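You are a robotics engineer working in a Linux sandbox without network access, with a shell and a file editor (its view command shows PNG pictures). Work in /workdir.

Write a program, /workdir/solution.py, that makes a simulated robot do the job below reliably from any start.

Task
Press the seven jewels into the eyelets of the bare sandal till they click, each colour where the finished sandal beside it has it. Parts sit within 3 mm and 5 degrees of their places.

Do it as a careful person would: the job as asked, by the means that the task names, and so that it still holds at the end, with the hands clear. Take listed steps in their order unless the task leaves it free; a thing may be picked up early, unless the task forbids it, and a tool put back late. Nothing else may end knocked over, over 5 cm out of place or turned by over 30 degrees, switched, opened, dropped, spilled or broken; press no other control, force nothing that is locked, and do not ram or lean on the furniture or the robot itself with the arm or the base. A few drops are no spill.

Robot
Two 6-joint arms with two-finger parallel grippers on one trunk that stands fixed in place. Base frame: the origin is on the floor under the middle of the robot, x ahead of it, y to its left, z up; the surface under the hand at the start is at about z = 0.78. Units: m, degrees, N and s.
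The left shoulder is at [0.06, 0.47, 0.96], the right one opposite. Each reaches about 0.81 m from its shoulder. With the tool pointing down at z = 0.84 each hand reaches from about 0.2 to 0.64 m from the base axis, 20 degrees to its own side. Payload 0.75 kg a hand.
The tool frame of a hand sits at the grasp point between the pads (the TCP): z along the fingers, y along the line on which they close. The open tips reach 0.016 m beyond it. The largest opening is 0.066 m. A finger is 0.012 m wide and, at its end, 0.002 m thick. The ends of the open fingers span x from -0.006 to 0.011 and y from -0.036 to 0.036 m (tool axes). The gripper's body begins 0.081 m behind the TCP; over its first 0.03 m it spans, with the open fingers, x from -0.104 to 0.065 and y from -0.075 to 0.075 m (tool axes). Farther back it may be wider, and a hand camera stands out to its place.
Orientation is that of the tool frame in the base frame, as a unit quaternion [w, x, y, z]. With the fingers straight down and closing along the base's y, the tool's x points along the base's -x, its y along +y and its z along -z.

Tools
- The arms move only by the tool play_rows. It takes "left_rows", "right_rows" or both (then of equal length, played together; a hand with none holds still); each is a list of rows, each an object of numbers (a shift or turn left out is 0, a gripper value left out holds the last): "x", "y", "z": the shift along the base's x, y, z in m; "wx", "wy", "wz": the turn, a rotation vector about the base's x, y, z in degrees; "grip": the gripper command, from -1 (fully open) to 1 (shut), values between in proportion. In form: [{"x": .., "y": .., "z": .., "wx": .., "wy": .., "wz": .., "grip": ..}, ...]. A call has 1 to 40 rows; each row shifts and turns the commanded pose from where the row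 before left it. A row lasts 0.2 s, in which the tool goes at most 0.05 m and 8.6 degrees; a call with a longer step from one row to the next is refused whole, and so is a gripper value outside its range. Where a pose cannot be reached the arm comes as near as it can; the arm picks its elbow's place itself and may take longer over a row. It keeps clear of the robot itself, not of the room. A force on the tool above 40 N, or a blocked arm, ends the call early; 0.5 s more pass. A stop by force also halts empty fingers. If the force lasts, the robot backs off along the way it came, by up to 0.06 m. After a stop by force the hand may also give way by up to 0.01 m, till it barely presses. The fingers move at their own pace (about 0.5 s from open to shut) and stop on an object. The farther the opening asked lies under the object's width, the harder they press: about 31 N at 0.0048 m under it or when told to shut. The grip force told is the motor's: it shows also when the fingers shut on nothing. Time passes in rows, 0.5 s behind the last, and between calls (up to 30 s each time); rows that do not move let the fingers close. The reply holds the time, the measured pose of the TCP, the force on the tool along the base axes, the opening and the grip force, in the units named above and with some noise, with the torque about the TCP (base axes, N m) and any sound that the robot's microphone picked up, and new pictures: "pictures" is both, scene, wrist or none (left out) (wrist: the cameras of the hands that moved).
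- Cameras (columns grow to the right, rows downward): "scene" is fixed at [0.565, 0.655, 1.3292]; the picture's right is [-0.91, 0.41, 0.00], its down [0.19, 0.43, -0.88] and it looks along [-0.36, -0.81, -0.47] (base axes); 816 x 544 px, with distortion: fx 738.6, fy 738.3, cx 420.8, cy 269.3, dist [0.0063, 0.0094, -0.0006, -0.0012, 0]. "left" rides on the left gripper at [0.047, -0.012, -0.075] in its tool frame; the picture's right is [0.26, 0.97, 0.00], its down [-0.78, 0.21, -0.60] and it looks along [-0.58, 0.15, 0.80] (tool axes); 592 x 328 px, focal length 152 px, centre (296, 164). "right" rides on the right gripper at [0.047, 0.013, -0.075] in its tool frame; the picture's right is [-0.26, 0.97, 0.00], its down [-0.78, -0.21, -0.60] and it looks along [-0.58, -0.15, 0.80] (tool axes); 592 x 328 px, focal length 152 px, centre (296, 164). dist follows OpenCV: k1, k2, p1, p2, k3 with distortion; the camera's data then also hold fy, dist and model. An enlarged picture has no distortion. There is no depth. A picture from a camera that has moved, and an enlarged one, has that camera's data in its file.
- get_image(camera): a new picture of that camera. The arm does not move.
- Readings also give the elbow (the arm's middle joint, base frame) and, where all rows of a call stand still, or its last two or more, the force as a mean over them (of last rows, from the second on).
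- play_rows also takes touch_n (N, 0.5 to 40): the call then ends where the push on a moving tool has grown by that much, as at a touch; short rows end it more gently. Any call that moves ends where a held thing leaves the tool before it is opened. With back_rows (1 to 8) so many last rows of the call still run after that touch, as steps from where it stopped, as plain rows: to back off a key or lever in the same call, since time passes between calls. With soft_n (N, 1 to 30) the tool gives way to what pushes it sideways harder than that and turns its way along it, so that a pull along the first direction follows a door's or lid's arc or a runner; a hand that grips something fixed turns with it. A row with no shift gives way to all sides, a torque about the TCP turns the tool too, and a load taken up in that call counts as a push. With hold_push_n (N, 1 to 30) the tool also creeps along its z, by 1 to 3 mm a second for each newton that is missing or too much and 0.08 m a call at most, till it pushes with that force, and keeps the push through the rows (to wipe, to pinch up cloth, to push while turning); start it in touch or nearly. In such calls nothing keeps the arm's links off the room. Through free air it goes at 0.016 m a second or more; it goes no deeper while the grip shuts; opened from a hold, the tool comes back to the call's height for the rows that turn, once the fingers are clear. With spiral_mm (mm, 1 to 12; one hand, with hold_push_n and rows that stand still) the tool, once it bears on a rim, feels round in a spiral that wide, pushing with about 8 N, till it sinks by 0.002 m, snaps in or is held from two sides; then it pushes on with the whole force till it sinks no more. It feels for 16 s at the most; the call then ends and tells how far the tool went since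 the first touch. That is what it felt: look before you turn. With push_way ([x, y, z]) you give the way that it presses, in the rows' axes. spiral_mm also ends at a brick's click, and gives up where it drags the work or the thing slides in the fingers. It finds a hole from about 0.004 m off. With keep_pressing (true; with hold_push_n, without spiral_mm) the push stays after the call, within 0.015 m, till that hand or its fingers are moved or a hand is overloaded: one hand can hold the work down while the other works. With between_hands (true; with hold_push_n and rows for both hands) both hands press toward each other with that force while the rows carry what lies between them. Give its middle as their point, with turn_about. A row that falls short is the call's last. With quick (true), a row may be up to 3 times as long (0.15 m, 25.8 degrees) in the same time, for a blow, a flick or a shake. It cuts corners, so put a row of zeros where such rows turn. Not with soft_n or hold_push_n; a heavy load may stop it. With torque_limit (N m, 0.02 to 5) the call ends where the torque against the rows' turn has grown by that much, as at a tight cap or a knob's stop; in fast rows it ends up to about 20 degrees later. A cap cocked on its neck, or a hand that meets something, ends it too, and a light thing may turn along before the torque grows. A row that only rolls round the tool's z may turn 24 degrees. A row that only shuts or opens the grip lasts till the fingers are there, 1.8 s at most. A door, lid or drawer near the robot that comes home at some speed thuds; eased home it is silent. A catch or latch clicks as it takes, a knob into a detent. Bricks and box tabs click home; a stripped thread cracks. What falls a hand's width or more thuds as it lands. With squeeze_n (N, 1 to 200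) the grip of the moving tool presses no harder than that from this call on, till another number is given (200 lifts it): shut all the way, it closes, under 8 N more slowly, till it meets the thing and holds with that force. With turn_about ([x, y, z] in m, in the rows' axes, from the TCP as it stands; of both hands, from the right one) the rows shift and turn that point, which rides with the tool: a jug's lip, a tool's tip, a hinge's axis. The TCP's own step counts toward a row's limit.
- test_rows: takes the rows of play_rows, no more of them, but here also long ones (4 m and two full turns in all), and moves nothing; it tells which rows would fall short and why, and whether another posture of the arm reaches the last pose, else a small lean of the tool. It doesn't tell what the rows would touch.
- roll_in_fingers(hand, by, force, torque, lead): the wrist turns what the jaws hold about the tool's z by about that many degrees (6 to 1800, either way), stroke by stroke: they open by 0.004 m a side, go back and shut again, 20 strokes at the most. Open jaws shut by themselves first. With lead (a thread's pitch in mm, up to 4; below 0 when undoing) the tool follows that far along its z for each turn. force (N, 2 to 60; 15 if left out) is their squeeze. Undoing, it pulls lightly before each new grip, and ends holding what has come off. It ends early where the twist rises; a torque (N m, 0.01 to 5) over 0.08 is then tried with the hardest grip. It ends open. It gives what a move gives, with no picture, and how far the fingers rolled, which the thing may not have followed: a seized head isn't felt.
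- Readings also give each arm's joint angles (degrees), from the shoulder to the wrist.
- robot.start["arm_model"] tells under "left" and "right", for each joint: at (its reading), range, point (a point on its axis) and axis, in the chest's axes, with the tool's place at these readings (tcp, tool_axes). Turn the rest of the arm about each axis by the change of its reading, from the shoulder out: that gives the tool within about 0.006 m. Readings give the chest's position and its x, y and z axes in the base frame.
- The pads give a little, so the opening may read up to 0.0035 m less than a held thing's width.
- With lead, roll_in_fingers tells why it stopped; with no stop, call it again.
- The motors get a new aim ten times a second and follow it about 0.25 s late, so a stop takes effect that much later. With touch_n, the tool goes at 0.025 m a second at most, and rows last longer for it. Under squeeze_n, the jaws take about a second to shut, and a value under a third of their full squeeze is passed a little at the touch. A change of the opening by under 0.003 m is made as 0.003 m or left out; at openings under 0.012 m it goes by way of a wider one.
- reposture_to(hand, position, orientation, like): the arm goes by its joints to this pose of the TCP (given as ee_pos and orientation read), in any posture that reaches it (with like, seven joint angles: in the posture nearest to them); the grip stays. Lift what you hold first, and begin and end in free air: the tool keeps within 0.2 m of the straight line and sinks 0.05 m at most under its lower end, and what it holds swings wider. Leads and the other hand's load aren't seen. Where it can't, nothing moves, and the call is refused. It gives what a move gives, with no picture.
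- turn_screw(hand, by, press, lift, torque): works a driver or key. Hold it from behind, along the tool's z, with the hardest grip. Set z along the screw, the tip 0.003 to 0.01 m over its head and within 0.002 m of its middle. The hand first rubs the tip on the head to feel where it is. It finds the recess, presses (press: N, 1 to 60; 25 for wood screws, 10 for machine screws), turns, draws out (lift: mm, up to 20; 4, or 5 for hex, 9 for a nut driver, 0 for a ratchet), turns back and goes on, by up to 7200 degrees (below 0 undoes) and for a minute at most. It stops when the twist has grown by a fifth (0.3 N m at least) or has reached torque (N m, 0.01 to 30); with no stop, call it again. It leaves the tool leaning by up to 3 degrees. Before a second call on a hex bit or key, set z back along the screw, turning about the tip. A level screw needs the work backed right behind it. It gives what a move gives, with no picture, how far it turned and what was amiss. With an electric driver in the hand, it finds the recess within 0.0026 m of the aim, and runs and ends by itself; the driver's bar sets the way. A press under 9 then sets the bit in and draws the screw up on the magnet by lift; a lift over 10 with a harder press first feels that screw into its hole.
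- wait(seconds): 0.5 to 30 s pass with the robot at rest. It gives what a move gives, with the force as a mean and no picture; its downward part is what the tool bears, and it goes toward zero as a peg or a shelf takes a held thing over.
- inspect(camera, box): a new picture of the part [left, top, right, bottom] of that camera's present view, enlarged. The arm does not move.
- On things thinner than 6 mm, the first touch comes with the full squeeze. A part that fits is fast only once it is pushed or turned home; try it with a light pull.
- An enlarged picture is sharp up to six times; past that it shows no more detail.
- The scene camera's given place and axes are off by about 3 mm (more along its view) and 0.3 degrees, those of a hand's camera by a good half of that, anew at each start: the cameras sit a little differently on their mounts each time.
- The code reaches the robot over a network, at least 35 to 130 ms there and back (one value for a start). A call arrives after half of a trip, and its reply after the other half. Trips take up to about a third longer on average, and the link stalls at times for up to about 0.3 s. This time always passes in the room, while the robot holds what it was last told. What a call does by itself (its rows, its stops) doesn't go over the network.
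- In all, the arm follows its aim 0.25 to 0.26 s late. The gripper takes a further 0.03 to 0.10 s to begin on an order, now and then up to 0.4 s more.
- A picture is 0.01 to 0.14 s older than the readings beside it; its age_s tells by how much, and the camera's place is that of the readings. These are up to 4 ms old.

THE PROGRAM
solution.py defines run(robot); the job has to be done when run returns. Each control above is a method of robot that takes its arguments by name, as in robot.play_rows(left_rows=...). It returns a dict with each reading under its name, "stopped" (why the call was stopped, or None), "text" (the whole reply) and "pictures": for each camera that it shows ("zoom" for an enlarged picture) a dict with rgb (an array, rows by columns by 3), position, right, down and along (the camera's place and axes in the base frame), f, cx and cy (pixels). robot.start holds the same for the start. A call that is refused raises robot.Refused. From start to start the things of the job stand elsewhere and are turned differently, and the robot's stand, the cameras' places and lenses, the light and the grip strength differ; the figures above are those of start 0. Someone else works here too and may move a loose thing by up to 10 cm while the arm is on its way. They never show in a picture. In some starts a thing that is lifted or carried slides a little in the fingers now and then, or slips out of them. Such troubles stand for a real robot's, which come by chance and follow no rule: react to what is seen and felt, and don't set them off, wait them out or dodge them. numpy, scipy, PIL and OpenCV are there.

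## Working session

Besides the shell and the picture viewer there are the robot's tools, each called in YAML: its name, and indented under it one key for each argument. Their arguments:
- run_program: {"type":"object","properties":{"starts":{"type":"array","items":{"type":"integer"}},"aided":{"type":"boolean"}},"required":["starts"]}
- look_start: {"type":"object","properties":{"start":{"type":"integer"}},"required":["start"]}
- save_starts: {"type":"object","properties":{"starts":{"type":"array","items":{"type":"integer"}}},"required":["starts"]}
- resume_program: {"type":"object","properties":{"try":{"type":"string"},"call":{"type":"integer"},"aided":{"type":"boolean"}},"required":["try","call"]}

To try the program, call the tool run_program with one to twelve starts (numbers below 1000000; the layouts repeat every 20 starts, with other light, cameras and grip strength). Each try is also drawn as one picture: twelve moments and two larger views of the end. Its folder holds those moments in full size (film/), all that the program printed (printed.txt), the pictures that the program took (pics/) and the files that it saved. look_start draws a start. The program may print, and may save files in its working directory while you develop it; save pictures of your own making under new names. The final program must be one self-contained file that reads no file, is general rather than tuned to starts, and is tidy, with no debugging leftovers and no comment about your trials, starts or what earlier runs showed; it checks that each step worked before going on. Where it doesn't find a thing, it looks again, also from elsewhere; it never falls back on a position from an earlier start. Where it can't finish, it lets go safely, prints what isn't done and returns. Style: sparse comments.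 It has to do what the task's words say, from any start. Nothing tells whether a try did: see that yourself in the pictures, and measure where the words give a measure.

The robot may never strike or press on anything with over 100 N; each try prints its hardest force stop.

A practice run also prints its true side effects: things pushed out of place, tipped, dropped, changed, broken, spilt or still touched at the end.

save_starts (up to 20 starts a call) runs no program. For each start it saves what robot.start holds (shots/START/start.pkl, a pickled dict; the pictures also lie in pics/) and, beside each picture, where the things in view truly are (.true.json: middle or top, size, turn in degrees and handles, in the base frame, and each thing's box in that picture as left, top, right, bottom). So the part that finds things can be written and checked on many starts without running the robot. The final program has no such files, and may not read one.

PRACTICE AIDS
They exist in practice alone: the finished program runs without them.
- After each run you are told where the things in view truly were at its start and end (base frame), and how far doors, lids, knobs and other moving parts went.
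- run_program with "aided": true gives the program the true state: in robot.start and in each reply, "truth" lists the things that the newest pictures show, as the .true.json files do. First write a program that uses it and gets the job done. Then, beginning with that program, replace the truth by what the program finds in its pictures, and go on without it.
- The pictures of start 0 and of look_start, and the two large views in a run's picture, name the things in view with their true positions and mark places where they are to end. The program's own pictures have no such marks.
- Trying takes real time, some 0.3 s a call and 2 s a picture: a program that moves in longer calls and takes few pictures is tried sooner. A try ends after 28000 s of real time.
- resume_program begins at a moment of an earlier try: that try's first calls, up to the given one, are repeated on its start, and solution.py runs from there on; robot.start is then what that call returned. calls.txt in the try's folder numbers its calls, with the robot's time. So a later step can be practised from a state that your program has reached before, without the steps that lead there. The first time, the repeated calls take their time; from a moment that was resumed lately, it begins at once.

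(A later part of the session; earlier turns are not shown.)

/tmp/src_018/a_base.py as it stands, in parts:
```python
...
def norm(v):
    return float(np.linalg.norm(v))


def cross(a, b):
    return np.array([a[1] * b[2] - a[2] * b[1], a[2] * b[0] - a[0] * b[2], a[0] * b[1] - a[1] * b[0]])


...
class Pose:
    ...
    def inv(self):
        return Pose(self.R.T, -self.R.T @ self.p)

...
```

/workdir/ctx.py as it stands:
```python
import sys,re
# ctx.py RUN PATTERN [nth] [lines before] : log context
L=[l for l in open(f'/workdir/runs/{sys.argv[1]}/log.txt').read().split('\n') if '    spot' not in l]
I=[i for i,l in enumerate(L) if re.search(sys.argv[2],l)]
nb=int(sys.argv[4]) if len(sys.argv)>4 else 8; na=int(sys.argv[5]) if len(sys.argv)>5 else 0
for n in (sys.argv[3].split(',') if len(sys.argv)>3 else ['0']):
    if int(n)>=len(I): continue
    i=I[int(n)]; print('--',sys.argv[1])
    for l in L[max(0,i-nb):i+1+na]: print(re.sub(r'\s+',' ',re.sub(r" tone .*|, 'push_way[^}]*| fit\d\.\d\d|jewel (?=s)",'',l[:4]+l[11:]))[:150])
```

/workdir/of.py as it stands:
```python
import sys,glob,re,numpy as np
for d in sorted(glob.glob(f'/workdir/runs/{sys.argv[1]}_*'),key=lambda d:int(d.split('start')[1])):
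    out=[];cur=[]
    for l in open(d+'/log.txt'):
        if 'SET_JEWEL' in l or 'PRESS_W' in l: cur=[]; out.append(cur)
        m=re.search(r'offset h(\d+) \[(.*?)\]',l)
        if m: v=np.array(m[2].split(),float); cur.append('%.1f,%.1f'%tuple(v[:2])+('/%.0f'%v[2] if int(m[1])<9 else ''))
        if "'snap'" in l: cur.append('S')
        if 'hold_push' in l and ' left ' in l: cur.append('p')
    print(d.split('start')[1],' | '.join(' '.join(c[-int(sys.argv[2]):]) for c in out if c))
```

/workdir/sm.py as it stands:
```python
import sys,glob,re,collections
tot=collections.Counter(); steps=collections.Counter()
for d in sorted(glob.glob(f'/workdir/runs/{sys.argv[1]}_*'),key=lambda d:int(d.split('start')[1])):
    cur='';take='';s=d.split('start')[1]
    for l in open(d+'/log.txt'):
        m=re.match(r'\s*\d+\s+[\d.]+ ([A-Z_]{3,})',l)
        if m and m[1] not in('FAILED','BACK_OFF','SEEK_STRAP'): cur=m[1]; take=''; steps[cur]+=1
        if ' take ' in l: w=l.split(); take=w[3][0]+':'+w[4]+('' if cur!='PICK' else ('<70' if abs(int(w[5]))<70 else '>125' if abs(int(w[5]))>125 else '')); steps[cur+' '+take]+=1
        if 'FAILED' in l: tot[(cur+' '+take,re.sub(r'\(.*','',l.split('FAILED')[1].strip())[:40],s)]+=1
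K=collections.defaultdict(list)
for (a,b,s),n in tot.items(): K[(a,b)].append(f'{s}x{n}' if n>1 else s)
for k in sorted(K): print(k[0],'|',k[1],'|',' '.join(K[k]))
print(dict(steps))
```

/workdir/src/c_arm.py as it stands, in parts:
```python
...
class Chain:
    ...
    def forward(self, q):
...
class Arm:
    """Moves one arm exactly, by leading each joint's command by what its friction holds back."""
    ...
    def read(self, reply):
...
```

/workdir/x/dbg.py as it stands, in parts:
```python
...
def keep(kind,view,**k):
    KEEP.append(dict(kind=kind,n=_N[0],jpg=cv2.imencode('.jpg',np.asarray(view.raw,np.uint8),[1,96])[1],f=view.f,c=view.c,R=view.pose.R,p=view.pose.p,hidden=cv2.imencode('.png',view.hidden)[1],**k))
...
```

```bash
cd /workdir; python3 sm.py 019; for s in 6 8 11 17 3 5 9 15 16; do echo == $s; grep -n -E "stopped|thud|pop|far off" runs/019_start$s/log.txt | cut -c1-170 | head -8; done
```

```text
FETCH  | no more jewels are to be found | 16 17
HAND_OVER  | the jewel is not where it was | 16x4
HAND_OVER  | the left arm was stopped  | 6 17
HAND_OVER  | the right arm was stopped  | 6
HAND_OVER l:cup | the right arm was stopped  | 15
LAY  | the right arm was stopped  | 3 9x2
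PICK  | the jewel is not where it was | 16x3 17x6
PICK  | the jewel is out of reach | 17x5
PICK l:cup>125 | the jewel is not where it was | 16x6 17
PICK r:cup | something is in the fingers' way | 16x2 17x3
PICK r:cup | the fingers did not close on the jewel | 16
PICK r:cup | the right arm was stopped  | 3 8
PICK r:cup<70 | something is in the fingers' way | 5 8
PICK r:cup<70 | the fingers do not get round the jewel | 12
PICK r:cup>125 | the right arm was stopped  | 11
PICK r:pin | something is in the fingers' way | 3 5x2 8x2 16 17x7
PICK r:pin | the fingers did not close on the jewel | 0 2 8 17
PICK r:pin | the jewel is not where it was | 0 5 11 12 17
PICK r:pin | the jewel lies otherwise than it seemed | 8
PICK r:pin | the right arm was stopped  | 5 16x2
PICK r:pin>125 | something is in the fingers' way | 11
PICK r:pin>125 | the jewel lies otherwise than it seemed | 11
SET_JEWEL  | the pin missed the eyelet | 2x2 6 8x3 9x2 11 12 15 16
SET_JEWEL  | the right arm was stopped  | 15x2
{'STUDY_SANDALS': 12, 'FETCH': 180, 'PICK': 178, 'PICK r:pin': 100, 'HAND_OVER': 88, 'HAND_OVER l:cup': 81, 'SET_JEWEL': 95, 'PICK r:cup': 22, 'LAY': 39, 'PICK r:cup<70': 24, 'REVIEW': 20, 'FINISH': 12, 'PICK r:pin>125': 10, 'PICK r:cup>125': 1, 'PRESS_WITH_TIPS': 11, 'PICK l:cup>125': 7}
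== 6
145: 146  199.6   !! play_rows {'stopped': 'stopped in row 1 (left hand): the force on the tool passed its limit at 40 N (the readings are from after the stop); the comma
241: 240  337.1   !! far off right [ 0.9  5.  11. ] F [ 4.2  2.3 -5.7]
245: 247  355.1   !! far off left [-17.5 -14.   -4.2] F [ 2.  10.9 15.5]
249: 252  361.3   !! far off left [ 9.   6.8 11.1] F [-0.7  1.  -6.8]
324: 332  473.7   !! play_rows {'stopped': 'stopped in row 28 (left hand): the force on the tool passed its limit at 40 N (the readings are from after the stop); the comm
325: 332  473.7 FAILED the left arm was stopped (stopped in row 28 (left hand): the force on the tool passed its limit at 40 N (the readings are from after the stop); the
327: 333  475.7   !! far off left [  9.5  16.6 -22.1] F [ 15.2 -16.    8.7]
330: 335  484.1   !! far off left [ -6.5 -17.2  17.2] F [ 8.1 -5.5  0.9]
== 8
66:  54   75.1   !! play_rows {'stopped': 'stopped in row 4 (right hand): the force on the tool passed its limit at 52 N (the readings are from after the stop); the comma
67:  54   75.1 FAILED the right arm was stopped (stopped in row 4 (right hand): the force on the tool passed its limit at 52 N (the readings are from after the stop); the
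308: 287  417.8   !! far off left [ -0.5   4.7 -11.5] F [ 8.9 -5.5  0.1]
431: 413  630.8   !! far off left [ -0.2   3.1 -14.8] F [ 8.6 -4.7  0.2]
689: 666  984.9   !! far off right [-0.7  0.2 13.7] F [ 0.7 -1.  -7.7]
762: 747 1096.2   !! far off left [-3.6 -5.  14.6] F [ 1.2 -1.7 -5.6]
792: 769 1119.1   !! far off left [ 1.5 -4.3 17.9] F [ 0.3  0.  -6.7]
== 11
60:  69  105.9   !! far off right [  0.8   1.8 -11.9] F [ 8.3  3.7 -0.9]
221: 247  391.4   !! far off right [  0.   -1.9 -12.2] F [6.9 3.1 0. ]
518: 560  829.8   !! far off left [ 3.   1.8 13.5] F [ 0.5 -0.4 -6.8]
553: 588  879.0   !! far off right [ -0.2  -2.5 -15. ] F [-2.7 -3.8 -0.7]
562: 591  884.4   !! far off right [-1.2  5.  15. ] F [ 0.1 -1.7  3.1]
568: 598  897.9   !! far off right [  5.1   6.7 -13.2] F [-24.9 -23.    7.6]
573: 601  899.9   !! play_rows {'stopped': 'stopped in row 4 (right hand): the force on the tool passed its limit at 40 N (the readings are from after the stop); the comm
587: 614  927.1   !! play_rows {'stopped': 'stopped in row 9 (right hand): the force on the tool passed its limit at 40 N (the readings are from after the stop); the comm
== 17
229: 228  368.9   !! far off right [  0.5  -1.7 -13.3] F [ 7.5  8.3 -1.3]
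266: 274  454.6   !! play_rows {'stopped': 'stopped in row 17 (left hand): the force on the tool passed its limit at 40 N (the readings are from after the stop); the comm
267: 274  454.6 FAILED the left arm was stopped (stopped in row 17 (left hand): the force on the tool passed its limit at 40 N (the readings are from after the stop); the
317: 325  538.0   !! far off right [ -3.3  -1.9 -11.6] F [ -9.4 -13.   26. ]
322: 327  540.4   !! far off right [ 5.9  3.1 19.8] F [ 2.4  2.3 -6.7]
348: 346  573.9   !! far off right [-5.4  3.9 12.1] F [ 0.7  1.  -7.3]
502: 488  805.7   !! far off left [ 2.2 -1.3 13.6] F [ 0.6 -0.8 -5.9]
524: 506  838.6   !! far off right [ -0.6  -5.6 -10.9] F [-13.9 -11.2  22.9]
== 3
116: 114  155.3   !! far off left [ 1.1 -1.8 12.7] F [ 0.7 -0.7 -6. ]
424: 434  657.4   !! play_rows {'stopped': 'stopped in row 4 (right hand): the force on the tool passed its limit at 56 N (the readings are from after the stop); the comm
425: 434  657.4 FAILED the right arm was stopped (stopped in row 4 (right hand): the force on the tool passed its limit at 56 N (the readings are from after the stop); th
527: 542  822.8   !! far off left [ -0.6   2.3 -12.2] F [ 7.9 -5.5  1.4]
554: 570  865.0   !! play_rows {'stopped': 'stopped in row 5 (right hand): the force on the tool passed its limit at 40 N (the readings are from after the stop); the comm
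555: 570  865.0 FAILED the right arm was stopped (stopped in row 5 (right hand): the force on the tool passed its limit at 40 N (the readings are from after the stop); th
== 5
311: 320  470.6   !! far off left [ 3.  -0.3 15.6] F [ 0.4  0.  -6.7]
332: 339  501.1   !! play_rows {'stopped': 'stopped in row 6 (right hand): the force on the tool passed its limit at 40 N (the readings are from after the stop); the comm
333: 339  501.1 FAILED the right arm was stopped (stopped in row 6 (right hand): the force on the tool passed its limit at 40 N (the readings are from after the stop); th
609: 620  935.7   !! far off right [ 13.   -8.1 -16.4] F [-1.2 -6.6  3.5]
612: 622  937.0   !! far off right [ 21.1 -11.4 -20.5] F [-1.9 -7.2  3. ]
615: 624  938.1   !! far off right [ 25.3 -12.6 -25. ] F [-1.4 -7.9  3.4]
== 9
50:  53   73.3   !! play_rows {'stopped': 'stopped in row 6 (right hand): the force on the tool passed its limit at 40 N (the readings are from after the stop); the comma
51:  53   73.3 FAILED the right arm was stopped (stopped in row 6 (right hand): the force on the tool passed its limit at 40 N (the readings are from after the stop); the
146: 146  204.5   !! far off left [ 3.7 -0.  13. ] F [ 1.6 -2.7 -5.8]
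313: 310  426.1   !! far off left [ 0.9  0.3 12.3] F [ 1.9 -3.1 -5.9]
441: 447  625.7   !! far off right [9.8 0.3 9.5] F [ 3.5 -0.2 -6.9]
483: 491  686.5   !! far off left [ 0.8 -2.  17.6] F [ 1.5 -1.7 -6.9]
538: 554  793.7   !! play_rows {'stopped': 'stopped in row 5 (right hand): the force on the tool passed its limit at 40 N (the readings are from after the stop); the comm
539: 554  793.7 FAILED the right arm was stopped (stopped in row 5 (right hand): the force on the tool passed its limit at 40 N (the readings are from after the stop); th
== 15
504: 523  748.0   !! far off right [-32.8  19.1 -12.9] F [ 22.3   6.6 -12.8]
515: 540  770.8   !! play_rows {'stopped': 'stopped in row 6 (right hand): the force on the tool passed its limit at 40 N (the readings are from after the stop); the comm
516: 540  770.8 FAILED the right arm was stopped (stopped in row 6 (right hand): the force on the tool passed its limit at 40 N (the readings are from after the stop); th
518: 541  772.8   !! far off right [  5.4 -13.1 -22.9] F [12.4 20.1 17.8]
522: 543  774.8   !! play_rows {'stopped': 'stopped in row 6 (right hand): the force on the tool passed its limit at 40 N (the readings are from after the stop); the comm
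523: 543  774.8 FAILED the right arm was stopped (stopped in row 6 (right hand): the force on the tool passed its limit at 40 N (the readings are from after the stop); th
525: 544  776.8   !! far off right [ 20.2 -22.5 -18.3] F [-8.  12.5 28.3]
529: 546  778.8   !! play_rows {'stopped': 'stopped in row 6 (right hand): the force on the tool passed its limit at 40 N (the readings are from after the stop); the comm
== 16
199: 188  290.0   !! far off left [ 0.9 -4.5 24. ] F [ 5.1 -5.7 -2.5]
372: 352  560.9   !! far off left [ 2.9 -1.9 21.4] F [ 0.8 -1.7 -5.9]
578: 556  867.2   !! play_rows {'heard': 'pop'}
579: 556  867.2   !! far off left [  1.3 -10.2  25.4] F [ 1.2 -3.6 -4.3]
616: 579  897.5   !! far off left [ 0.4 -1.4 13.5] F [ 1.1 -0.7 -6.1]
645: 594  918.4   !! far off left [ 2.  -1.4 14.8] F [ 2.7 -2.8 -5.4]
677: 611  940.8   !! far off left [-0.  -2.9 12.3] F [ 1.5 -1.2 -7. ]
859: 783 1194.5   !! far off left [-1.1 -3.4 15.2] F [ 2.9 -3.3 -4.2]
```

```bash
cd /workdir && c(){ python3 ctx.py "$@" | cut -c1-140; }; c 019_start6 "stopped in" 0 9 6; c 019_start6 "far off right" 0 3 10;  c 019_start6 "FAILED the left" 0 12 22
```

```text
-- 019_start6
 140 offset h11 [-1. -1.4 11.5] F [-0.7 0.3 0.9] held [ 5.7 -0.1 13.8]
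 142 n53 strap s0.88 [372.2 170. 849.9] [-1.31 2.11 2.68] oooooxo
 142 support 0.89
 142 offset h11 [ 1. 0.5 10.5] F [ 0.3 -0.2 2.3] held [ 5.2 0.1 14.7]
 144 n54 strap s0.79 [372.9 170. 850.2] [-1.38 1.92 2.79] oooooxo
 144 support 0.87
 144 offset h0 [ 1.2 -0.8 1.1] F [-0.7 1.9 3.5] held [ 4.9 0.3 15.2]
 145 !! play_rows {'heard': 'snap'}
 145 left grip None {'hold_push_n': 13} w 14.4 F [-1.43 1.82 15.26] [366.5 136.5 871. ]
 146 !! play_rows {'stopped': 'stopped in row 1 (left hand): the force on the tool passed its limit at 40 N (the readings are from after the
 147 FETCH
 151 n55 board s0.97 [436.4 42. 794.4] [ 0.97 3.55 -3.88]
 151 n56 survey [ 406. -140.8 795. ]
 151 n57 s0.55 at [314.3 -80.3 803. ] tilt 50 local [ 97.3 60. 235.4] [-0.72 -0.26 -0.65]
 151 PICK right
 154 n58 s0.83 at [ 447.4 -219.5 780. ] tilt 90 local [-39.1 -1.6 127.4] [-0.15 0.99 -0. ]
-- 019_start6
 237 gap 0.7
 238 right grip 1 {'squeeze_n': 6} w 4.1 F [-3.72 -1.06 10.23] [ 522.4 -165.8 821.8]
 239 right grip 1 {'squeeze_n': 200} w 3.3 F [-5.38 -2.37 9.78] [ 522.5 -165.8 821.7]
 240 !! far off right [ 0.9 5. 11. ] F [ 4.2 2.3 -5.7]
 241 HAND_OVER
 242 n92 s0.72 at [ 520.5 -175.2 813.5] tilt 177 local [ 5.9 -0.4 23.3] [0.02 0. 1. ]
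 245 n93 s0.74 at [427.5 11.7 976. ] tilt 112 local [ 6.2 -0.2 25.3] [-0.33 -0.05 0.94]
 247 !! far off left [-17.5 -14. -4.2] F [ 2. 10.9 15.5]
 248 n94 s0.89 at [434.6 26.4 972. ] tilt 111 local [ 2. 8.9 96.4] [ 0.19 -0.01 -0.98]
 248 take left cup 0 open 28 tilt 89 want [ 3.5 0. 14. ] q [ 40. 40. 107. 152. 82. -71.]
 251 n95 s0.90 at [430.8 28.9 968.7] tilt 96 local [ 1.7 -1.7 45.3] [-0.2 -0.23 -0.95]
 252 !! far off left [ 9. 6.8 11.1] F [-0.7 1. -6.8]
 253 n96 s0.82 at [428.5 25.9 971.6] tilt 96 local [ -0.3 -14. 30.5] [ 0.02 0.02 -1. ]
 255 n97 s0.85 at [427.3 25. 972.3] tilt 96 local [ 4.7 -0.5 20. ] [-0. 0. -1.]
-- 019_start6
 317 misfit 1.33 
 319 n127 s0.76 at [ 388.8 -204. 787.8] tilt 177 local [ 4.6 -1.8 22. ] [ 0.02 -0.01 1. ]
 319 misfit 0.83 
 320 gap 2.2
 322 n128 s0.85 at [ 388.1 -201.7 791.5] tilt 174 local [ 6.6 -1.9 19.9] [ 0.05 -0.07 1. ]
 322 gap 0.1
 323 right grip 1 {'squeeze_n': 6} w 4.4 F [-3.94 -3.24 1.93] [ 394.8 -201. 811.5]
 324 right grip 1 {'squeeze_n': 200} w 3.7 F [-3.6 -3.07 1.97] [ 394.9 -200.9 811.4]
 326 HAND_OVER
 327 n129 s0.73 at [ 387.4 -202. 815.4] tilt 176 local [ 6.5 -0.2 20.3] [ 0.05 -0.03 1. ]
 330 n130 s0.65 at [411.4 -30.3 965.6] tilt 124 local [ 4.8 -0.9 27.4] [-0.51 -0.15 0.85]
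 332 !! play_rows {'stopped': 'stopped in row 28 (left hand): the force on the tool passed its limit at 40 N (the readings are from after th
 332 FAILED the left arm was stopped (stopped in row 28 (left hand): the force on the tool passed its limit at 40 N (the readings are from a
 332 BACK_OFF
 333 !! far off left [ 9.5 16.6 -22.1] F [ 15.2 -16. 8.7]
 333 HAND_OVER
 334 n131 s0.57 at [410.7 -30.9 966.6] tilt 123 local [ 5.2 -0.7 26.6] [-0.51 -0.15 0.85]
 335 !! far off left [ -6.5 -17.2 17.2] F [ 8.1 -5.5 0.9]
 336 !! play_rows {'stopped': 'stopped in row 6 (right hand): the force on the tool passed its limit at 44 N (the readings are from after th
 336 FAILED the right arm was stopped (stopped in row 6 (right hand): the force on the tool passed its limit at 44 N (the readings are from 
 336 BACK_OFF
 336 HAND_OVER
 337 n132 s0.51 at [429.7 -47.7 969.5] tilt 102 local [ 4.9 -0.7 26.8] [-0.51 -0.16 0.85]
 338 n133 s0.64 at [429.6 -51.5 969. ] tilt 68 local [ 5.6 -0.4 23. ] [0.08 0. 1. ]
 340 n134 s0.68 at [409.9 -40.7 973.7] tilt 88 local [ 5.5 -0.5 23.7] [ 0.09 -0. 1. ]
 343 n135 s0.81 at [413.4 -30.3 968.8] tilt 82 local [-15.7 -5.4 88.6] [ 0.25 -0.08 -0.96]
 343 take left cup 0 open 28 tilt 88 want [ 3.5 0. 14. ] q [ 44. 29. 102. 132. 43. -57.]
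 346 n136 s0.83 at [408.6 -27.1 967.4] tilt 94 local [13.4 3.1 48.9] [-0.14 0.2 -0.97]
 348 n137 s0.85 at [410.1 -25.6 968. ] tilt 94 local [ 4.5 -3.7 31.3] [-0. 0.01 -1. ]
 350 n138 s0.83 at [409.7 -25.9 968. ] tilt 94 local [ 6.1 -0.4 20.2] [-0.01 0. -1. ]
 352 n139 s0.90 at [408.9 -25.6 968. ] tilt 94 local [ 4.4 0.7 13.8] [-0. -0. -1.]
 352 misfit 0.51 
 353 left grip 1 {'squeeze_n': 6} w 15.2 F [-7.61 7.08 4.15] [412.2 -12.3 966.1]
 354 left grip 1 {'squeeze_n': 200} w 14.4 F [-7.46 7.09 4.65] [412.4 -12.5 966.2]
 357 SET_JEWEL
```

View /workdir/runs/019_start6/film.png

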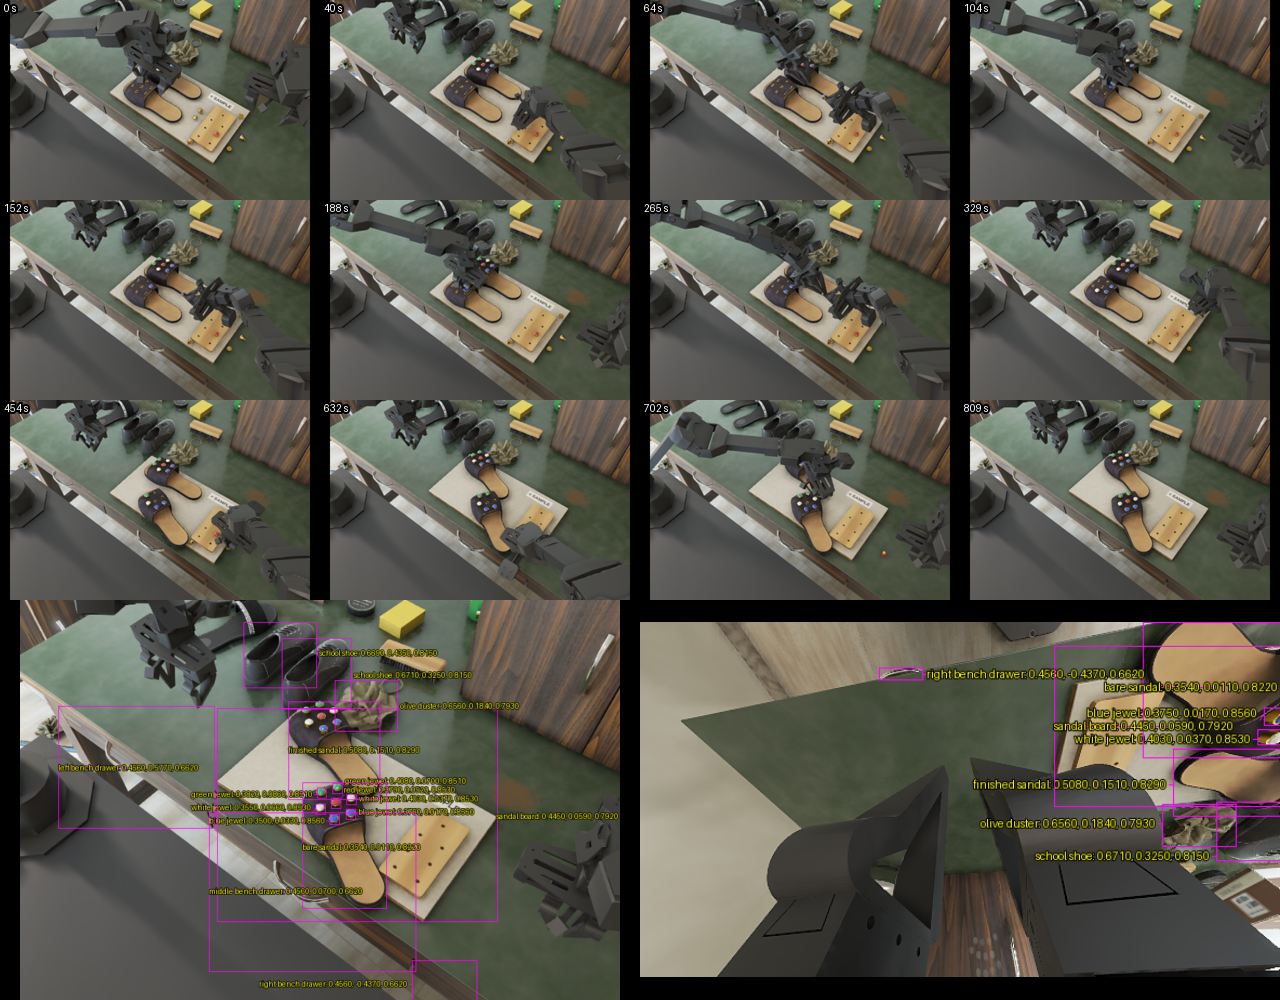

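```bash
cd /workdir && c(){ python3 ctx.py "$@" | cut -c1-125; }; c 019_start17 "FAILED the left" 0 4 3; c 019_start15 "far off right" 0 5 14;  c 019_start16 "pop" 0 8 1; c 019_start9 "FAILED the right" 0,1 6 0;  c 019_start3 "FAILED the right" 0,1 7 0; c 019_start8 "FAILED the right" 0 7 0; c 019_start5 "FAILED the right" 0 7 0
```

```text
-- 019_start17
 267 HAND_OVER
 268 n98 s0.86 at [ 430. -225.2 805.7] tilt 89 local [17.5 -0.6 14.4] [ 0.98 -0.01 0.22]
 272 n99 s0.84 at [425.3 33.4 890.1] tilt 88 local [15.1 -0.2 21. ] [0.65 0.01 0.76]
 274 !! play_rows {'stopped': 'stopped in row 17 (left hand): the force on the tool passed its limit at 40 N (the readings ar
 274 FAILED the left arm was stopped (stopped in row 17 (left hand): the force on the tool passed its limit at 40 N (the read
 274 BACK_OFF
 275 HAND_OVER
 276 n100 s0.88 at [425.2 34.1 890.8] tilt 89 local [15.2 -0.1 20.8] [0.65 0.02 0.76]
-- 019_start15
 515 gap 1.7
 516 right grip 1 {'squeeze_n': 6} w 4.2 F [-3.71 -3.11 4.39] [464.9 -95. 819.5]
 517 right grip 1 {'squeeze_n': 200} w 3.8 F [-6.65 -5.44 4.06] [464.9 -95. 819.5]
 519 HAND_OVER
 520 n212 s0.67 at [466.7 -99.8 817.5] tilt 158 local [ 4.5 -0.7 26.3] [-0.33 -0.16 0.93]
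 523 !! far off right [-32.8 19.1 -12.9] F [ 22.3 6.6 -12.8]
 524 n213 s0.57 at [408.4 -58.8 969.5] tilt 80 local [ 4.4 -0.7 26. ] [-0.33 -0.16 0.93]
 527 n214 s0.81 at [408.2 -75. 962.8] tilt 56 local [ -9.5 -4.6 111.1] [-0.1 -0.41 -0.91]
 527 take left cup 0 open 28 tilt 79 want [ 3.5 0. 14. ] q [44. 42. 60. 57. 57. 13.]
 530 n215 s0.77 at [408.9 -71.7 970.5] tilt 56 local [10. -8.2 44.5] [ 0.01 -0. -1. ]
 532 n216 s0.83 at [409.3 -72.5 970.8] tilt 58 local [ 5.6 -0.8 32.2] [ 0.01 0.04 -1. ]
 534 n217 s0.81 at [408.1 -72.3 970.8] tilt 58 local [ 4.8 -0.1 20. ] [-0. 0.01 -1. ]
 536 n218 s0.86 at [408.2 -72.6 971.1] tilt 58 local [ 3.9 -0.4 13.5] [-0. -0. -1.]
 536 misfit 0.38 
 537 left grip 1 {'squeeze_n': 6} w 15.3 F [-2.48 3.23 2.93] [413.8 -61.7 977.1]
 538 left grip 1 {'squeeze_n': 200} w 14.7 F [1.1 0.62 3.6 ] [413.9 -61.8 977.1]
 540 !! play_rows {'stopped': 'stopped in row 6 (right hand): the force on the tool passed its limit at 40 N (the readings ar
 540 FAILED the right arm was stopped (stopped in row 6 (right hand): the force on the tool passed its limit at 40 N (the rea
 540 BACK_OFF
 541 !! far off right [ 5.4 -13.1 -22.9] F [12.4 20.1 17.8]
-- 019_start16
 550 n201 strap s0.73 [389. 98.4 849.6] [ 1.16 -7.01 -3.99] xxxxoox
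 550 support 0.85
 550 offset h5 [-1.6 1.5 2.9] F [-5.8 8.8 -0.8] held None
 552 n202 strap s0.80 [389. 98.3 850.2] [ 1.11 -7.05 -4.14] xxxxoox
 552 support 0.80
 552 offset h5 [-0. -0.9 3.6] F [ 7.6 -11.5 -2.5] held None
 554 left grip None {'hold_push_n': 13} w 0.0 F [ 2.01 -4.26 9.7 ] [373.6 59.7 875.3]
 555 left grip None {'hold_push_n': 18} w 0.0 F [ 0.37 -4.58 14.01] [373.4 54.8 852.1]
 556 !! play_rows {'heard': 'pop'}
 556 !! far off left [ 1.3 -10.2 25.4] F [ 1.2 -3.6 -4.3]
-- 019_start9
 44 right grip 1 {'squeeze_n': 200} w 14.6 F [1.81 1.3 5.21] [ 371.4 -293.4 797.1]
 46 LAY right
 47 n21 s0.80 at [ 369.4 -299.5 810.3] tilt 91 local [ 2.6 -0.7 12.6] [ 1. -0. 0.09]
 47 spot [ 371.9 -391.2 788. ]
 47 laying cost 2 tooltilt 5 jeweltilt 90
 53 !! play_rows {'stopped': 'stopped in row 6 (right hand): the force on the tool passed its limit at 40 N (the readings are
 53 FAILED the right arm was stopped (stopped in row 6 (right hand): the force on the tool passed its limit at 40 N (the read
-- 019_start9
 545 right grip 1 {'squeeze_n': 200} w 14.9 F [1.26 0.07 5.43] [ 384.2 -389.8 797.5]
 547 LAY right
 548 n209 s0.91 at [ 381.2 -389.6 812.5] tilt 51 local [ 1.5 -0.3 10.7] [ 0.81 -0. -0.59]
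 548 spot [ 368.1 -448.8 788. ]
 548 laying cost 26 tooltilt 36 jeweltilt 90
 554 !! play_rows {'stopped': 'stopped in row 5 (right hand): the force on the tool passed its limit at 40 N (the readings ar
 554 FAILED the right arm was stopped (stopped in row 5 (right hand): the force on the tool passed its limit at 40 N (the rea
-- 019_start3
 425 n166 board s0.87 [394.1 -54.1 793.2] [ 1.22 1.78 -2.52]
 425 plan cost 90 tight 6 walls [(13, 6)]
 426 take right cup 90 open 22 tilt 4 want [ 0.5 0. 11. ] q [ 35. 12. 134. 1. 29. -6.]
 429 n167 s0.84 at [ 308. -296.1 787.1] tilt 90 local [ 4.6 -1.8 44.2] [ 1. 0.03 -0.07]
 431 n168 s0.86 at [ 308.1 -296.5 787.4] tilt 90 local [ 1.5 -1.2 27.9] [1. 0. 0.01]
 433 n169 s0.91 at [ 308.5 -297. 787.3] tilt 91 local [ 2.3 -2.3 20.6] [1. 0. 0.01]
 434 !! play_rows {'stopped': 'stopped in row 4 (right hand): the force on the tool passed its limit at 56 N (the readings ar
 434 FAILED the right arm was stopped (stopped in row 4 (right hand): the force on the tool passed its limit at 56 N (the rea
-- 019_start3
 560 right grip 1 {'squeeze_n': 6} w 15.3 F [-0.13 -0.29 6.52] [ 310.3 -297.5 798. ]
 561 right grip 1 {'squeeze_n': 200} w 14.6 F [-0.48 0.06 5.06] [ 310.3 -297.5 798. ]
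 563 LAY right
 564 n216 s0.90 at [ 309.2 -296.7 812.4] tilt 91 local [ 0.4 -0.4 11.3] [ 1. 0. -0.01]
 564 spot [ 375.2 -358.8 788. ]
 564 laying cost 0 tooltilt 1 jeweltilt 90
 570 !! play_rows {'stopped': 'stopped in row 5 (right hand): the force on the tool passed its limit at 40 N (the readings ar
 570 FAILED the right arm was stopped (stopped in row 5 (right hand): the force on the tool passed its limit at 40 N (the rea
-- 019_start8
 45 n22 board s0.95 [385.1 -44.6 803.7] [ 3.63 2.09 -0.9 ]
 45 plan cost 81 tight 0 walls [(16, 17), (27, 8), (18, 8)]
 46 take right cup -90 open 22 tilt 1 want [ 3.5 0. 11. ] q [ 35. 15. 129. 1. 35. -16.]
 49 n23 s0.89 at [ 323.3 -294. 784.2] tilt 90 local [ 9.5 -7.5 50.6] [-1. -0.02 0.02]
 51 n24 s0.94 at [ 323.5 -295.3 786.5] tilt 88 local [ 7.9 -1.3 27. ] [-1. 0. -0.02]
 53 n25 s0.90 at [ 324.2 -296.2 786.8] tilt 88 local [ 7.8 -1.6 21.8] [-1. -0. 0.01]
 54 !! play_rows {'stopped': 'stopped in row 4 (right hand): the force on the tool passed its limit at 52 N (the readings are
 54 FAILED the right arm was stopped (stopped in row 4 (right hand): the force on the tool passed its limit at 52 N (the read
-- 019_start5
 329 plan cost 226 tight 170 walls [(6, -1), (-8, 8)]
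 330 take right pin 102 open 15 tilt 26 want [16.8 -0.9 15.5] q [ 52. 19. 124. 44. 21. 56.]
 333 n129 s0.14 at [ 285. -110.3 806.2] tilt 89 local [ 6.1 14.1 44.1] [0.95 0.06 0.29]
 334 n130 s0.82 at [ 288.9 -107. 806.3] tilt 90 local [ 5.2 18.8 45.4] [0.95 0.04 0.31]
 336 n131 s0.82 at [ 285.9 -106.2 802.6] tilt 88 local [22.1 -3.9 35.3] [ 0.99 -0.01 0.17]
 338 n132 s0.81 at [ 287.5 -106.8 802.9] tilt 90 local [17.1 -8. 26.8] [ 0.97 -0.01 0.23]
 339 !! play_rows {'stopped': 'stopped in row 6 (right hand): the force on the tool passed its limit at 40 N (the readings ar
 339 FAILED the right arm was stopped (stopped in row 6 (right hand): the force on the tool passed its limit at 40 N (the rea
```

```bash
cd /workdir && cat > mv.py <<'EOF'
exec(open('dev.py').read())
class Rb: pass
M=[]
for d in sorted(glob.glob(f'/workdir/runs/{sys.argv[1]}_*'),key=lambda d:int(d.split('start')[1])):
    s=int(d.split('start')[1]); r=Rb(); r.start=pickle.load(open(f'shots/{s%20}/start.pkl','rb')); A={a:Arm(r,a,[]) for a in('left','right')}
    for k in pickle.load(open(d+'/keep.pkl','rb')):
        if k['kind']!='move': continue
        pose,J=A[k['side']].chain.forward(k['q']); ch=A[k['side']].chain
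        wrist=J[:3]+np.cross(J[3:].T,-0.2*pose.z).T
        k['tau']=-(wrist.T@k['F'])[:3]; k['tau_tcp']=-(J[:3].T@k['F']); k['run']=s; k['J']=J; M.append(k)
pickle.dump(M,open('/tmp/mv.pkl','wb')); print(len(M))
EOF
python3 mv.py 019; cat > t.py <<'EOF'
import pickle,numpy as np
np.set_printoptions(precision=2,suppress=True,linewidth=200)
M=pickle.load(open('/tmp/mv.pkl','rb'))
# consecutive small moves of one arm: change of (command - q) against change of torque
for side in('left','right'):
  S=[m for m in M if m['side']==side]
  P=[(a,b) for a,b in zip(S,S[1:]) if a['run']==b['run'] and abs(a['q']-b['q0']).max()<.002 and np.linalg.norm(b['way'][:3])<.03 and b['by'] in('close_in','take') and a['by']==b['by'] and abs(b['F']).max()<9]
  d=np.array([(b['aim']-b['q'])-b['l0'] for a,b in P]); t=np.array([b['tau']-a['tau'] for a,b in P]); t2=np.array([b['tau_tcp']-a['tau_tcp'] for a,b in P])
  for j in range(3):
    for T in(t,t2):
      k=(T[:,j]@d[:,j])/(d[:,j]@d[:,j]); print(side,j,len(P),'kp %.0f'%k,'res deg %.3f of %.3f'%(np.degrees(np.std(T[:,j]/k-d[:,j])),np.degrees(np.std(d[:,j]))),end=' | ')
    print()
EOF
python3 t.py
```

```text
4162
left 0 540 kp 49 res deg 0.450 of 0.234 | left 0 540 kp 71 res deg 0.678 of 0.234 | 
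left 1 540 kp 148 res deg 0.271 of 0.812 | left 1 540 kp 76 res deg 1.088 of 0.812 | 
left 2 540 kp 120 res deg 0.400 of 0.454 | left 2 540 kp 255 res deg 0.364 of 0.454 | 
right 0 327 kp 34 res deg 0.518 of 0.192 | right 0 327 kp 39 res deg 0.709 of 0.192 | 
right 1 327 kp 90 res deg 0.635 of 0.590 | right 1 327 kp 28 res deg 2.629 of 0.590 | 
right 2 327 kp 33 res deg 1.882 of 0.840 | right 2 327 kp 60 res deg 2.245 of 0.840 | 
```

```bash
cd /workdir && grep -l "hold_push" runs/0*/calls.txt | head -3; grep -h "hold_push" runs/019_start0/calls.txt | head -2 | cut -c1-400; python3 - <<'EOF'
import pickle,glob,re,numpy as np
np.set_printoptions(precision=1,suppress=True,linewidth=200)
done=False
for f in sorted(glob.glob('runs/01[0-5]_*/log.pkl')):
    for r in pickle.load(open(f,'rb')):
        if isinstance(r,dict) and 'heard' in r and 'text' in r and not done: print(f,r['text'][:1200]); done=True
M=pickle.load(open('/tmp/mv.pkl','rb'))
for s in (0,2,8,16):
    L=open(f'runs/019_start{s}/log.txt').read()
    F=[np.array(m.split(),float) for m in re.findall(r"left grip None \{'hold_push_n.*? F \[(.*?)\].*\n(?!.*(?:hold_push|heard': 'snap))",L)]
    ms=[m for m in M if m['run']==s and m['by']=='shift' and abs(np.linalg.norm(m['way'][:3])-.03)<1e-4]
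    for f,m in zip(F,ms):
        J=m['J']; Jw=J[:3,:3]+np.cross(J[3:,:3].T,-0.2*m['R'][:,2]).T
        Kc=np.linalg.inv(Jw.T)@np.diag([45,148,130])@np.linalg.inv(Jw)
        print(s,f,m['miss'][:3]*1e3,'pred %.1f'%((f[2]-4)/Kc[2,2]*1e3),Kc[:,2]/1e3)
EOF
```

```text
0 [-3.1  1.6 15.1] [-1.  -0.2  0.7] pred 18.1 [ 0.1 -0.1  0.6]
0 [-2.   0.3 15.1] [-0.4  0.9  0.7] pred 20.0 [ 0.2 -0.2  0.6]
0 [-6.6  5.6 15.3] [ 2.8 -1.9  3.3] pred 16.9 [ 0.1 -0.1  0.7]
0 [-2.5  2.2 14.9] [1.6 2.1 6.4] pred 16.0 [ 0.1 -0.   0.7]
0 [-3.4  2.8 13.9] [ 3.9 -0.3  5.3] pred 16.4 [ 0.1 -0.1  0.6]
0 [-7.3  6.6 14.9] [ 0.5 -0.4  2.7] pred 18.9 [ 0.2 -0.2  0.6]
0 [-3.5  2.7 15.1] [0.4 0.6 1.6] pred 20.5 [ 0.3 -0.2  0.5]
2 [-3.3  2.2 17.2] [ 2.5 -0.7  8.3] pred 25.9 [ 0.2 -0.2  0.5]
2 [-3.4  1.9 17.4] [0.3 1.6 3.4] pred 22.9 [ 0.1 -0.1  0.6]
2 [-1.5  0.4 14.8] [-1.3 -0.1  2.6] pred 19.4 [ 0.2 -0.1  0.6]
2 [-1.3  0.5 14.9] [-1.1 -0.5  2.1] pred 20.9 [ 0.3 -0.2  0.5]
2 [-0.5 -0.1 14.7] [-0.4  0.6  2.1] pred 21.0 [ 0.4 -0.3  0.5]
2 [-3.5  1.5 16.9] [ 3.  -2.6 15.8] pred 26.7 [ 0.2 -0.2  0.5]
2 [-4.5  2.6 17. ] [1.2 0.3 5.3] pred 24.4 [ 0.2 -0.1  0.5]
8 [-4.6  4.6 15. ] [-0.7 -2.7  5.9] pred 21.3 [ 0.2 -0.3  0.5]
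8 [-3.8  5.7 14.9] [ 5.2 -1.2  8.7] pred 22.4 [ 0.4 -0.5  0.5]
8 [-5.8  9.1 15.2] [ 0.7 -4.3  7.3] pred 22.1 [ 0.2 -0.4  0.5]
8 [ 0.9 -2.5 14.9] [ 0.7 -2.   5.4] pred 21.5 [ 0.4 -0.7  0.5]
8 [ 1.6 -1.3 14.5] [ 0.8 -2.   5.7] pred 21.0 [ 0.3 -0.4  0.5]
8 [-2.5  3.2 14. ] [ 1.  -0.6  5.9] pred 19.6 [ 0.2 -0.3  0.5]
8 [ 0.4 -1.9 12.8] [ 1.5 -4.3 17.9] pred 18.7 [ 0.4 -0.6  0.5]
16 [-3.2  2.9 17.1] [ 0.7 -0.7  4.6] pred 25.6 [ 0.2 -0.2  0.5]
16 [-2.3  1.7 14.9] [-1.2 -0.1  7.8] pred 20.4 [ 0.3 -0.3  0.5]
16 [-4.4  4.3 17. ] [-0.9 -2.3  6.6] pred 26.8 [ 0.2 -0.3  0.5]
16 [-2.5  1.3 19.4] [ 0.9 -4.5 24. ] pred 31.1 [ 0.2 -0.3  0.5]
16 [ 0.5 -1.2 14.8] [-0.4  0.   7.9] pred 20.6 [ 0.4 -0.5  0.5]
16 [-2.1  2.6 16.9] [ 2.  -1.4  7.2] pred 27.5 [ 0.4 -0.4  0.5]
16 [ 0.5 -1.6 12.8] [ 2.9 -1.9 21.4] pred 18.1 [ 0.4 -0.5  0.5]
16 [-3.6  3.8 16.8] [-0.2  0.4  5.8] pred 25.3 [ 0.1 -0.2  0.5]
16 [-3.8  3.6 17.4] [ 0.9 -3.6  8.5] pred 28.7 [ 0.3 -0.5  0.5]
16 [ 0.4 -4.6 14. ] [  1.3 -10.2  25.4] pred 22.3 [ 0.1 -0.2  0.4]
16 [-6.2  5.3 19.7] [ 0.4 -1.4 13.5] pred 29.2 [ 0.2 -0.3  0.5]
16 [-1.3  0.8 20. ] [ 2.  -1.4 14.8] pred 31.2 [ 0.3 -0.4  0.5]
16 [-2.8  1.9 19.9] [-0.  -2.9 12.3] pred 28.5 [ 0.2 -0.2  0.6]
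16 [-1.   0.7 14.8] [ 0.2 -0.8  8.9] pred 20.0 [ 0.3 -0.3  0.5]
16 [-0.7  1.  15.1] [ 1.2 -0.8 10.8] pred 20.7 [ 0.3 -0.4  0.5]
16 [-3.9  1.5 16. ] [-1.1 -3.4 15.2] pred 27.8 [ 0.4 -0.5  0.4]
16 [ 1.1 -2.  12.9] [ 0.2 -2.6 20.2] pred 17.8 [ 0.4 -0.4  0.5]
```

```bash
cd /workdir && python3 of.py 019 5 | cut -c1-700; python3 ctx.py 019_start16 "PRESS_W" 0 34 0 | grep -v -E "strap s|support" | cut -c1-140
```

```text
0 -0.1,1.2 0.6,-0.2 -0.0,-0.4/2 S p | -1.0,-0.9 -0.2,-0.2 -0.1,-0.6/3 S p | 2.4,-0.1 0.5,-0.5 0.6,-0.7/1 S p | 1.2,0.3 0.4,0.1 0.7,-0.2/1 S p | 0.0,1.8 1.1,-2.8 1.0,-0.2/1 S p | -0.8,-1.5 -0.2,0.9 0.2,-0.8/2 S p | -1.6,0.8 -0.1,1.0 -0.1,0.2/2 S p
2 -0.1,0.3 0.0,-0.1/2 p S p | 0.4,-2.5 1.1,0.6/0 p S p | -0.7,0.3 0.7,0.3 0.2,-0.1/1 S p | 1.0,0.1 0.5,-0.3 -0.1,-0.3/2 S p | -0.8,0.4 1.2,-0.2 0.4,-1.7 1.0,-0.2 1.0,-1.0/6 | 0.8,2.2 0.8,-1.6 0.5,-1.4 -0.2,0.3 1.7,1.6/7 | -0.6,-1.2 -0.4,0.6 -0.1,-0.5/2 S p | -0.2,0.5 0.4,0.0/2 p S p | -0.7,0.6 1.2,-0.0/-1 p S p
3 -3.0,1.7 -0.7,-0.4 0.5,-0.5/-0 S p | -1.0,-0.6 0.4,-0.8 -0.3,-0.4/2 S p | -0.8,0.9 1.2,0.6 0.1,-0.2/1 S p | -3.1,2.4 -0.0,0.1 0.6,-0.1/1 S p | -0.6,2.1 0.2,-0.2 -0.7,-0.3/2 S p | 0.7,-2.7 -0.2,-0.9 0.5,0.4/1 S p | 0.8,1.0 -2.2,-1.5 -0.2,-0.4/2 S p
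5 -0.8,-0.9 -0.6,-0.5 0.1,-0.6/2 S p | -0.8,-0.6 0.6,-0.1 1.7,-0.2/-0 S p | -0.2,-2.1 -0.7,0.3 -0.0,-1.1/2 S p | -0.2,0.3 -0.6,0.0 -0.4,-0.3/1 S p | 0.7,0.2 -0.0,-0.5 -0.2,-0.7/3 S p | -2.3,-0.1 -0.3,-0.1 0.7,-0.0/0 S p | -0.8,0.3 -0.2,-0.4 -0.2,-0.1/2 S p
6 0.4,1.7 0.3,0.2 0.8,-1.2/1 S p | -1.0,-1.4 1.0,0.5 1.2,-0.8/1 S p | 1.6,-0.3 -0.7,1.5 -0.4,-0.3/2 S p | 0.9,-0.7 -0.6,-0.6 -0.1,0.3/1 S p | 1.0,-0.9 -0.4,-0.3 2.3,-0.3/-3 S p | -1.2,-1.0 -0.7,-0.2 0.9,-0.4/0 S p | -1.6,-2.6 -1.8,0.7 -0.4,0.0 1.2,-1.0/6 | -2.7,-4.3 -0.2,0.2 0.5,-0.9/3 S p
8 -3.5,-0.4 -1.2,0.8 -0.4,-0.7/3 S p | -1.1,0.1 1.9,1.5 -1.6,-0.7 -0.8,0.3 -0.2,0.4/10 | -0.2,1.0 -0.3,0.6 -0.7,-0.8/4 S p | -0.2,0.8 -0.7,0.2 0.0,-0.4/2 S p | 0.5,1.4 0.0,-0.7 -0.5,0.2/2 S p | 0.9,1.5 -0.6,0.3 0.1,0.5/1 S p | 0.8,2.0 -1.9,-2.8 -2.3,1.2 -0.6,3.0 -0.8,-0.9/9 | -0.5,0.8 0.3,-0.2 0.5,-0.2/-0 S p | 1.4,0.9 -1.5,-0.6 -3.4,-1.8 -1.8,0.2 -5.4,-0.2/9 | -1.1,-1.2 1.3,2.3 -0.1,-0.0/1 S p
9 -1.1,0.1 0.2,0.9 0.8,0.0 -1.0,-1.6/6 | 0.8,-0.3 0.1,-0.5/4 p S p | -3.5,-2.4 0.3,-0.3 0.3,-0.2/2 S p | -1.1,-0.2 -0.9,-1.0 0.2,-0.3 1.6,-1.5/7 | -0.3,-1.3 0.6,-0.6 0.5,-0.6/2 S p | 1.9,-0.5 -1.0,0.2 -1.3,-0.4/3 S p | 0.1,2.6 0.5,0.1/2 p S p | -1.5,-0.3 -0.6,1.8 -0.1,0.6/2 S p | -1.6,-1.0 -0.2,-0.3/2 p S p
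11 -0.4,-0.1 -0.1,-0.6/2 p S p | 2.4,-1.7 -0.7,1.1 -0.6,-0.1/3 S p | 1.3,-2.0 -0.2,0.8 1.0,0.7/-0 S p | -1.2,-1.4 -0.5,-0.6 0.1,0.6/2 S p | 2.5,-0.3 0.8,-0.0 0.5,-0.1/-0 S p | -4.7,-3.7 -1.6,-0.7 1.8,1.2 -1.1,0.4 4.0,-0.4/8 | 0.3,-1.7 0.6,-0.7 -0.8,-0.1/2 S p | -0.9,0.3 0.6,-0.3 -0.2,-0.3/1 S p
12 2.4,-1.8 1.2,-0.9 1.2,0.2/-0 S p | -1.8,0.3 0.4,-0.1 1.0,0.2/1 S p | 5.9,0.4 -0.3,0.6 1.0,-0.0/-0 S p | -0.1,1.1 -1.5,-0.1 1.9,1.0 -1.3,1.0 -2.5,-1.9/7 | -0.7,0.4 0.0,-0.2 0.3,-0.0/2 S p | 0.8,0.1 -0.3,-0.2 -0.4,-0.1/3 S p | -0.7,-1.2 0.0,0.7 0.1,-0.3/2 S p | 0.4,3.2 0.3,-0.1/1 p S p
15 -0.4,-1.5 0.5,-0.1 0.8,-0.1/1 S p | 0.7,0.2 -0.2,0.4 -0.2,-0.4/2 S p | -0.4,0.9 -1.0,0.7 1.6,1.3 -2.1,-1.3 -1.6,-3.2/10 | 3.0,1.0 0.1,-0.0 -0.4,-0.0/2 S p | -0.9,0.2 0.3,-0.1 1.1,0.8/-0 S p | -0.9,-1.1 -0.5,-0.9 0.5,0.1/2 S p | -1.7,-0.4 0.6,0.4 -0.3,0.1/3 S p | 1.8,1.9 0.6,-0.0 -0.2,-0.2/1 S p
16 0.1,0.8 -0.4,0.6 1.2,1.6/-0 p p | 2.6,2.0 0.3,-0.1/5 S p | 0.0,1.3 0.0,0.7 0.8,-0.8/2 p p | -0.5,-1.3/4 -0.9,0.9/4 -0.4,0.4/4 p p | 2.1,1.8 0.2,0.5/5 S p | -1.1,-0.9 0.2,-1.6 0.5,-0.6/3 p p | 3.1,1.4 0.4,-0.3/3 S p | 3.5,4.0 -0.5,0.2 4.1,-1.7/7 | -0.4,0.7 0.1,-0.5/2 p S p | 1.4,1.0 -0.1,0.1 -0.1,-0.5/2 p p | 1.6,1.2/4 -1.6,1.5/3 -0.0,-0.9/4 p p | 1.6,2.2 1.0,1.6/4 -0.2,-0.5/4 p p | 2.5,2.9 0.8,-0.2/6 p p | 0.1,2.8 1.5,0.4/5 1.1,0.3/5 p p | -0.9,1.7/4 -1.7,-0.5/4 2.2,-0.5/6 S p | 2.4,1.5 0.7,0.5/5 S p | 0.2,3.7 -6.1,-2.3 -0.2,-1.8/2 p p | 1.7,1.5 0.2,1.1/5 S p
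17 -1.2,1.2 2.5,-0.4 0.4,-0.3/1 S p | -0.2,-0.8 0.1,0.3 0.4,-0.4/2 S p | 0.5,-2.2 -0.7,0.0 0.8,-0.9/2 S p | 6.7,-0.1 -5.1,-2.2 0.7,0.2/2 S p | 1.3,-1.6 -0.7,-2.4 -0.3,-0.1/2 S p
-- 019_start16
 62 eyelet [3, 4] [1.08 0.46 0.46 0.01 0.05 0.59 0.61]
 66 n24 s0.88 at [410.3 146. 914.9] tilt 5 local [ 4.4 0.5 14.6] [ 0.02 0.05 -1. ]
 69 n26 s0.83 at [397.1 144.9 872.2] tilt 7 local [ 4.4 0.5 14.7] [ 0.02 0.05 -1. ]
 69 offset h25 [ 3.9 3.5 22. ] F [ 0.5 -1.6 3.5] held [ 4.4 0.5 14.7]
 71 offset h11 [1.7 1.7 9.1] F [ 1.1 -0.8 3.9] held [ 3.8 0.9 16.3]
 73 offset h11 [0.1 0.8 9.6] F [ 9.4 -9.5 -1.7] held [ 3.7 1.1 16.4]
 75 offset h11 [-0.4 0.6 9.4] F [ 5.7 -6.9 -3.4] held [ 3.7 0.9 16.7]
 77 offset h0 [ 1.2 1.6 -0. ] F [ 1.4 -0.4 3.3] held [ 3.2 1. 17.8]
 78 left grip None {'hold_push_n': 13} w 14.7 F [-2.85 2.78 13.33] [396.6 137.7 862.8]
 79 left grip None {'hold_push_n': 16} w 14.7 F [-3.16 2.92 17.08] [397.6 137.1 860.3]
 81 REVIEW
 86 bare oooxooo
 86 seat fit 0.20 tilt 6 [1.6 1.6 0.1]
 86 seat fit 0.21 tilt 7 [ 1.7 -0.7 0.3]
 86 seat fit 0.23 tilt 3 [-0.7 2.4 -0.3]
 86 seat fit 0.68 tilt 3 [ 1.1 1.2 -2.9]
 86 seat fit 0.38 tilt 21 [-0.1 1.5 1.5]
 86 seat fit 0.35 tilt 7 [ 0.5 -1.8 -0.3]
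 86 seat fit 0.34 tilt 2 [ 1.1 -2. -0.5]
 86 tones [[147, 108, 58], [132, 106, 62], [159, 119, 54], [100, 211, 138], [164, 121, 77], [135, 102, 63], [160, 127, 58]]
 86 eyelet [3, 4] [1.1 0.48 0.48 0.01 0.03 0.59 0.61]
 86 filled oooxooo
 86 PRESS_WITH_TIPS
```

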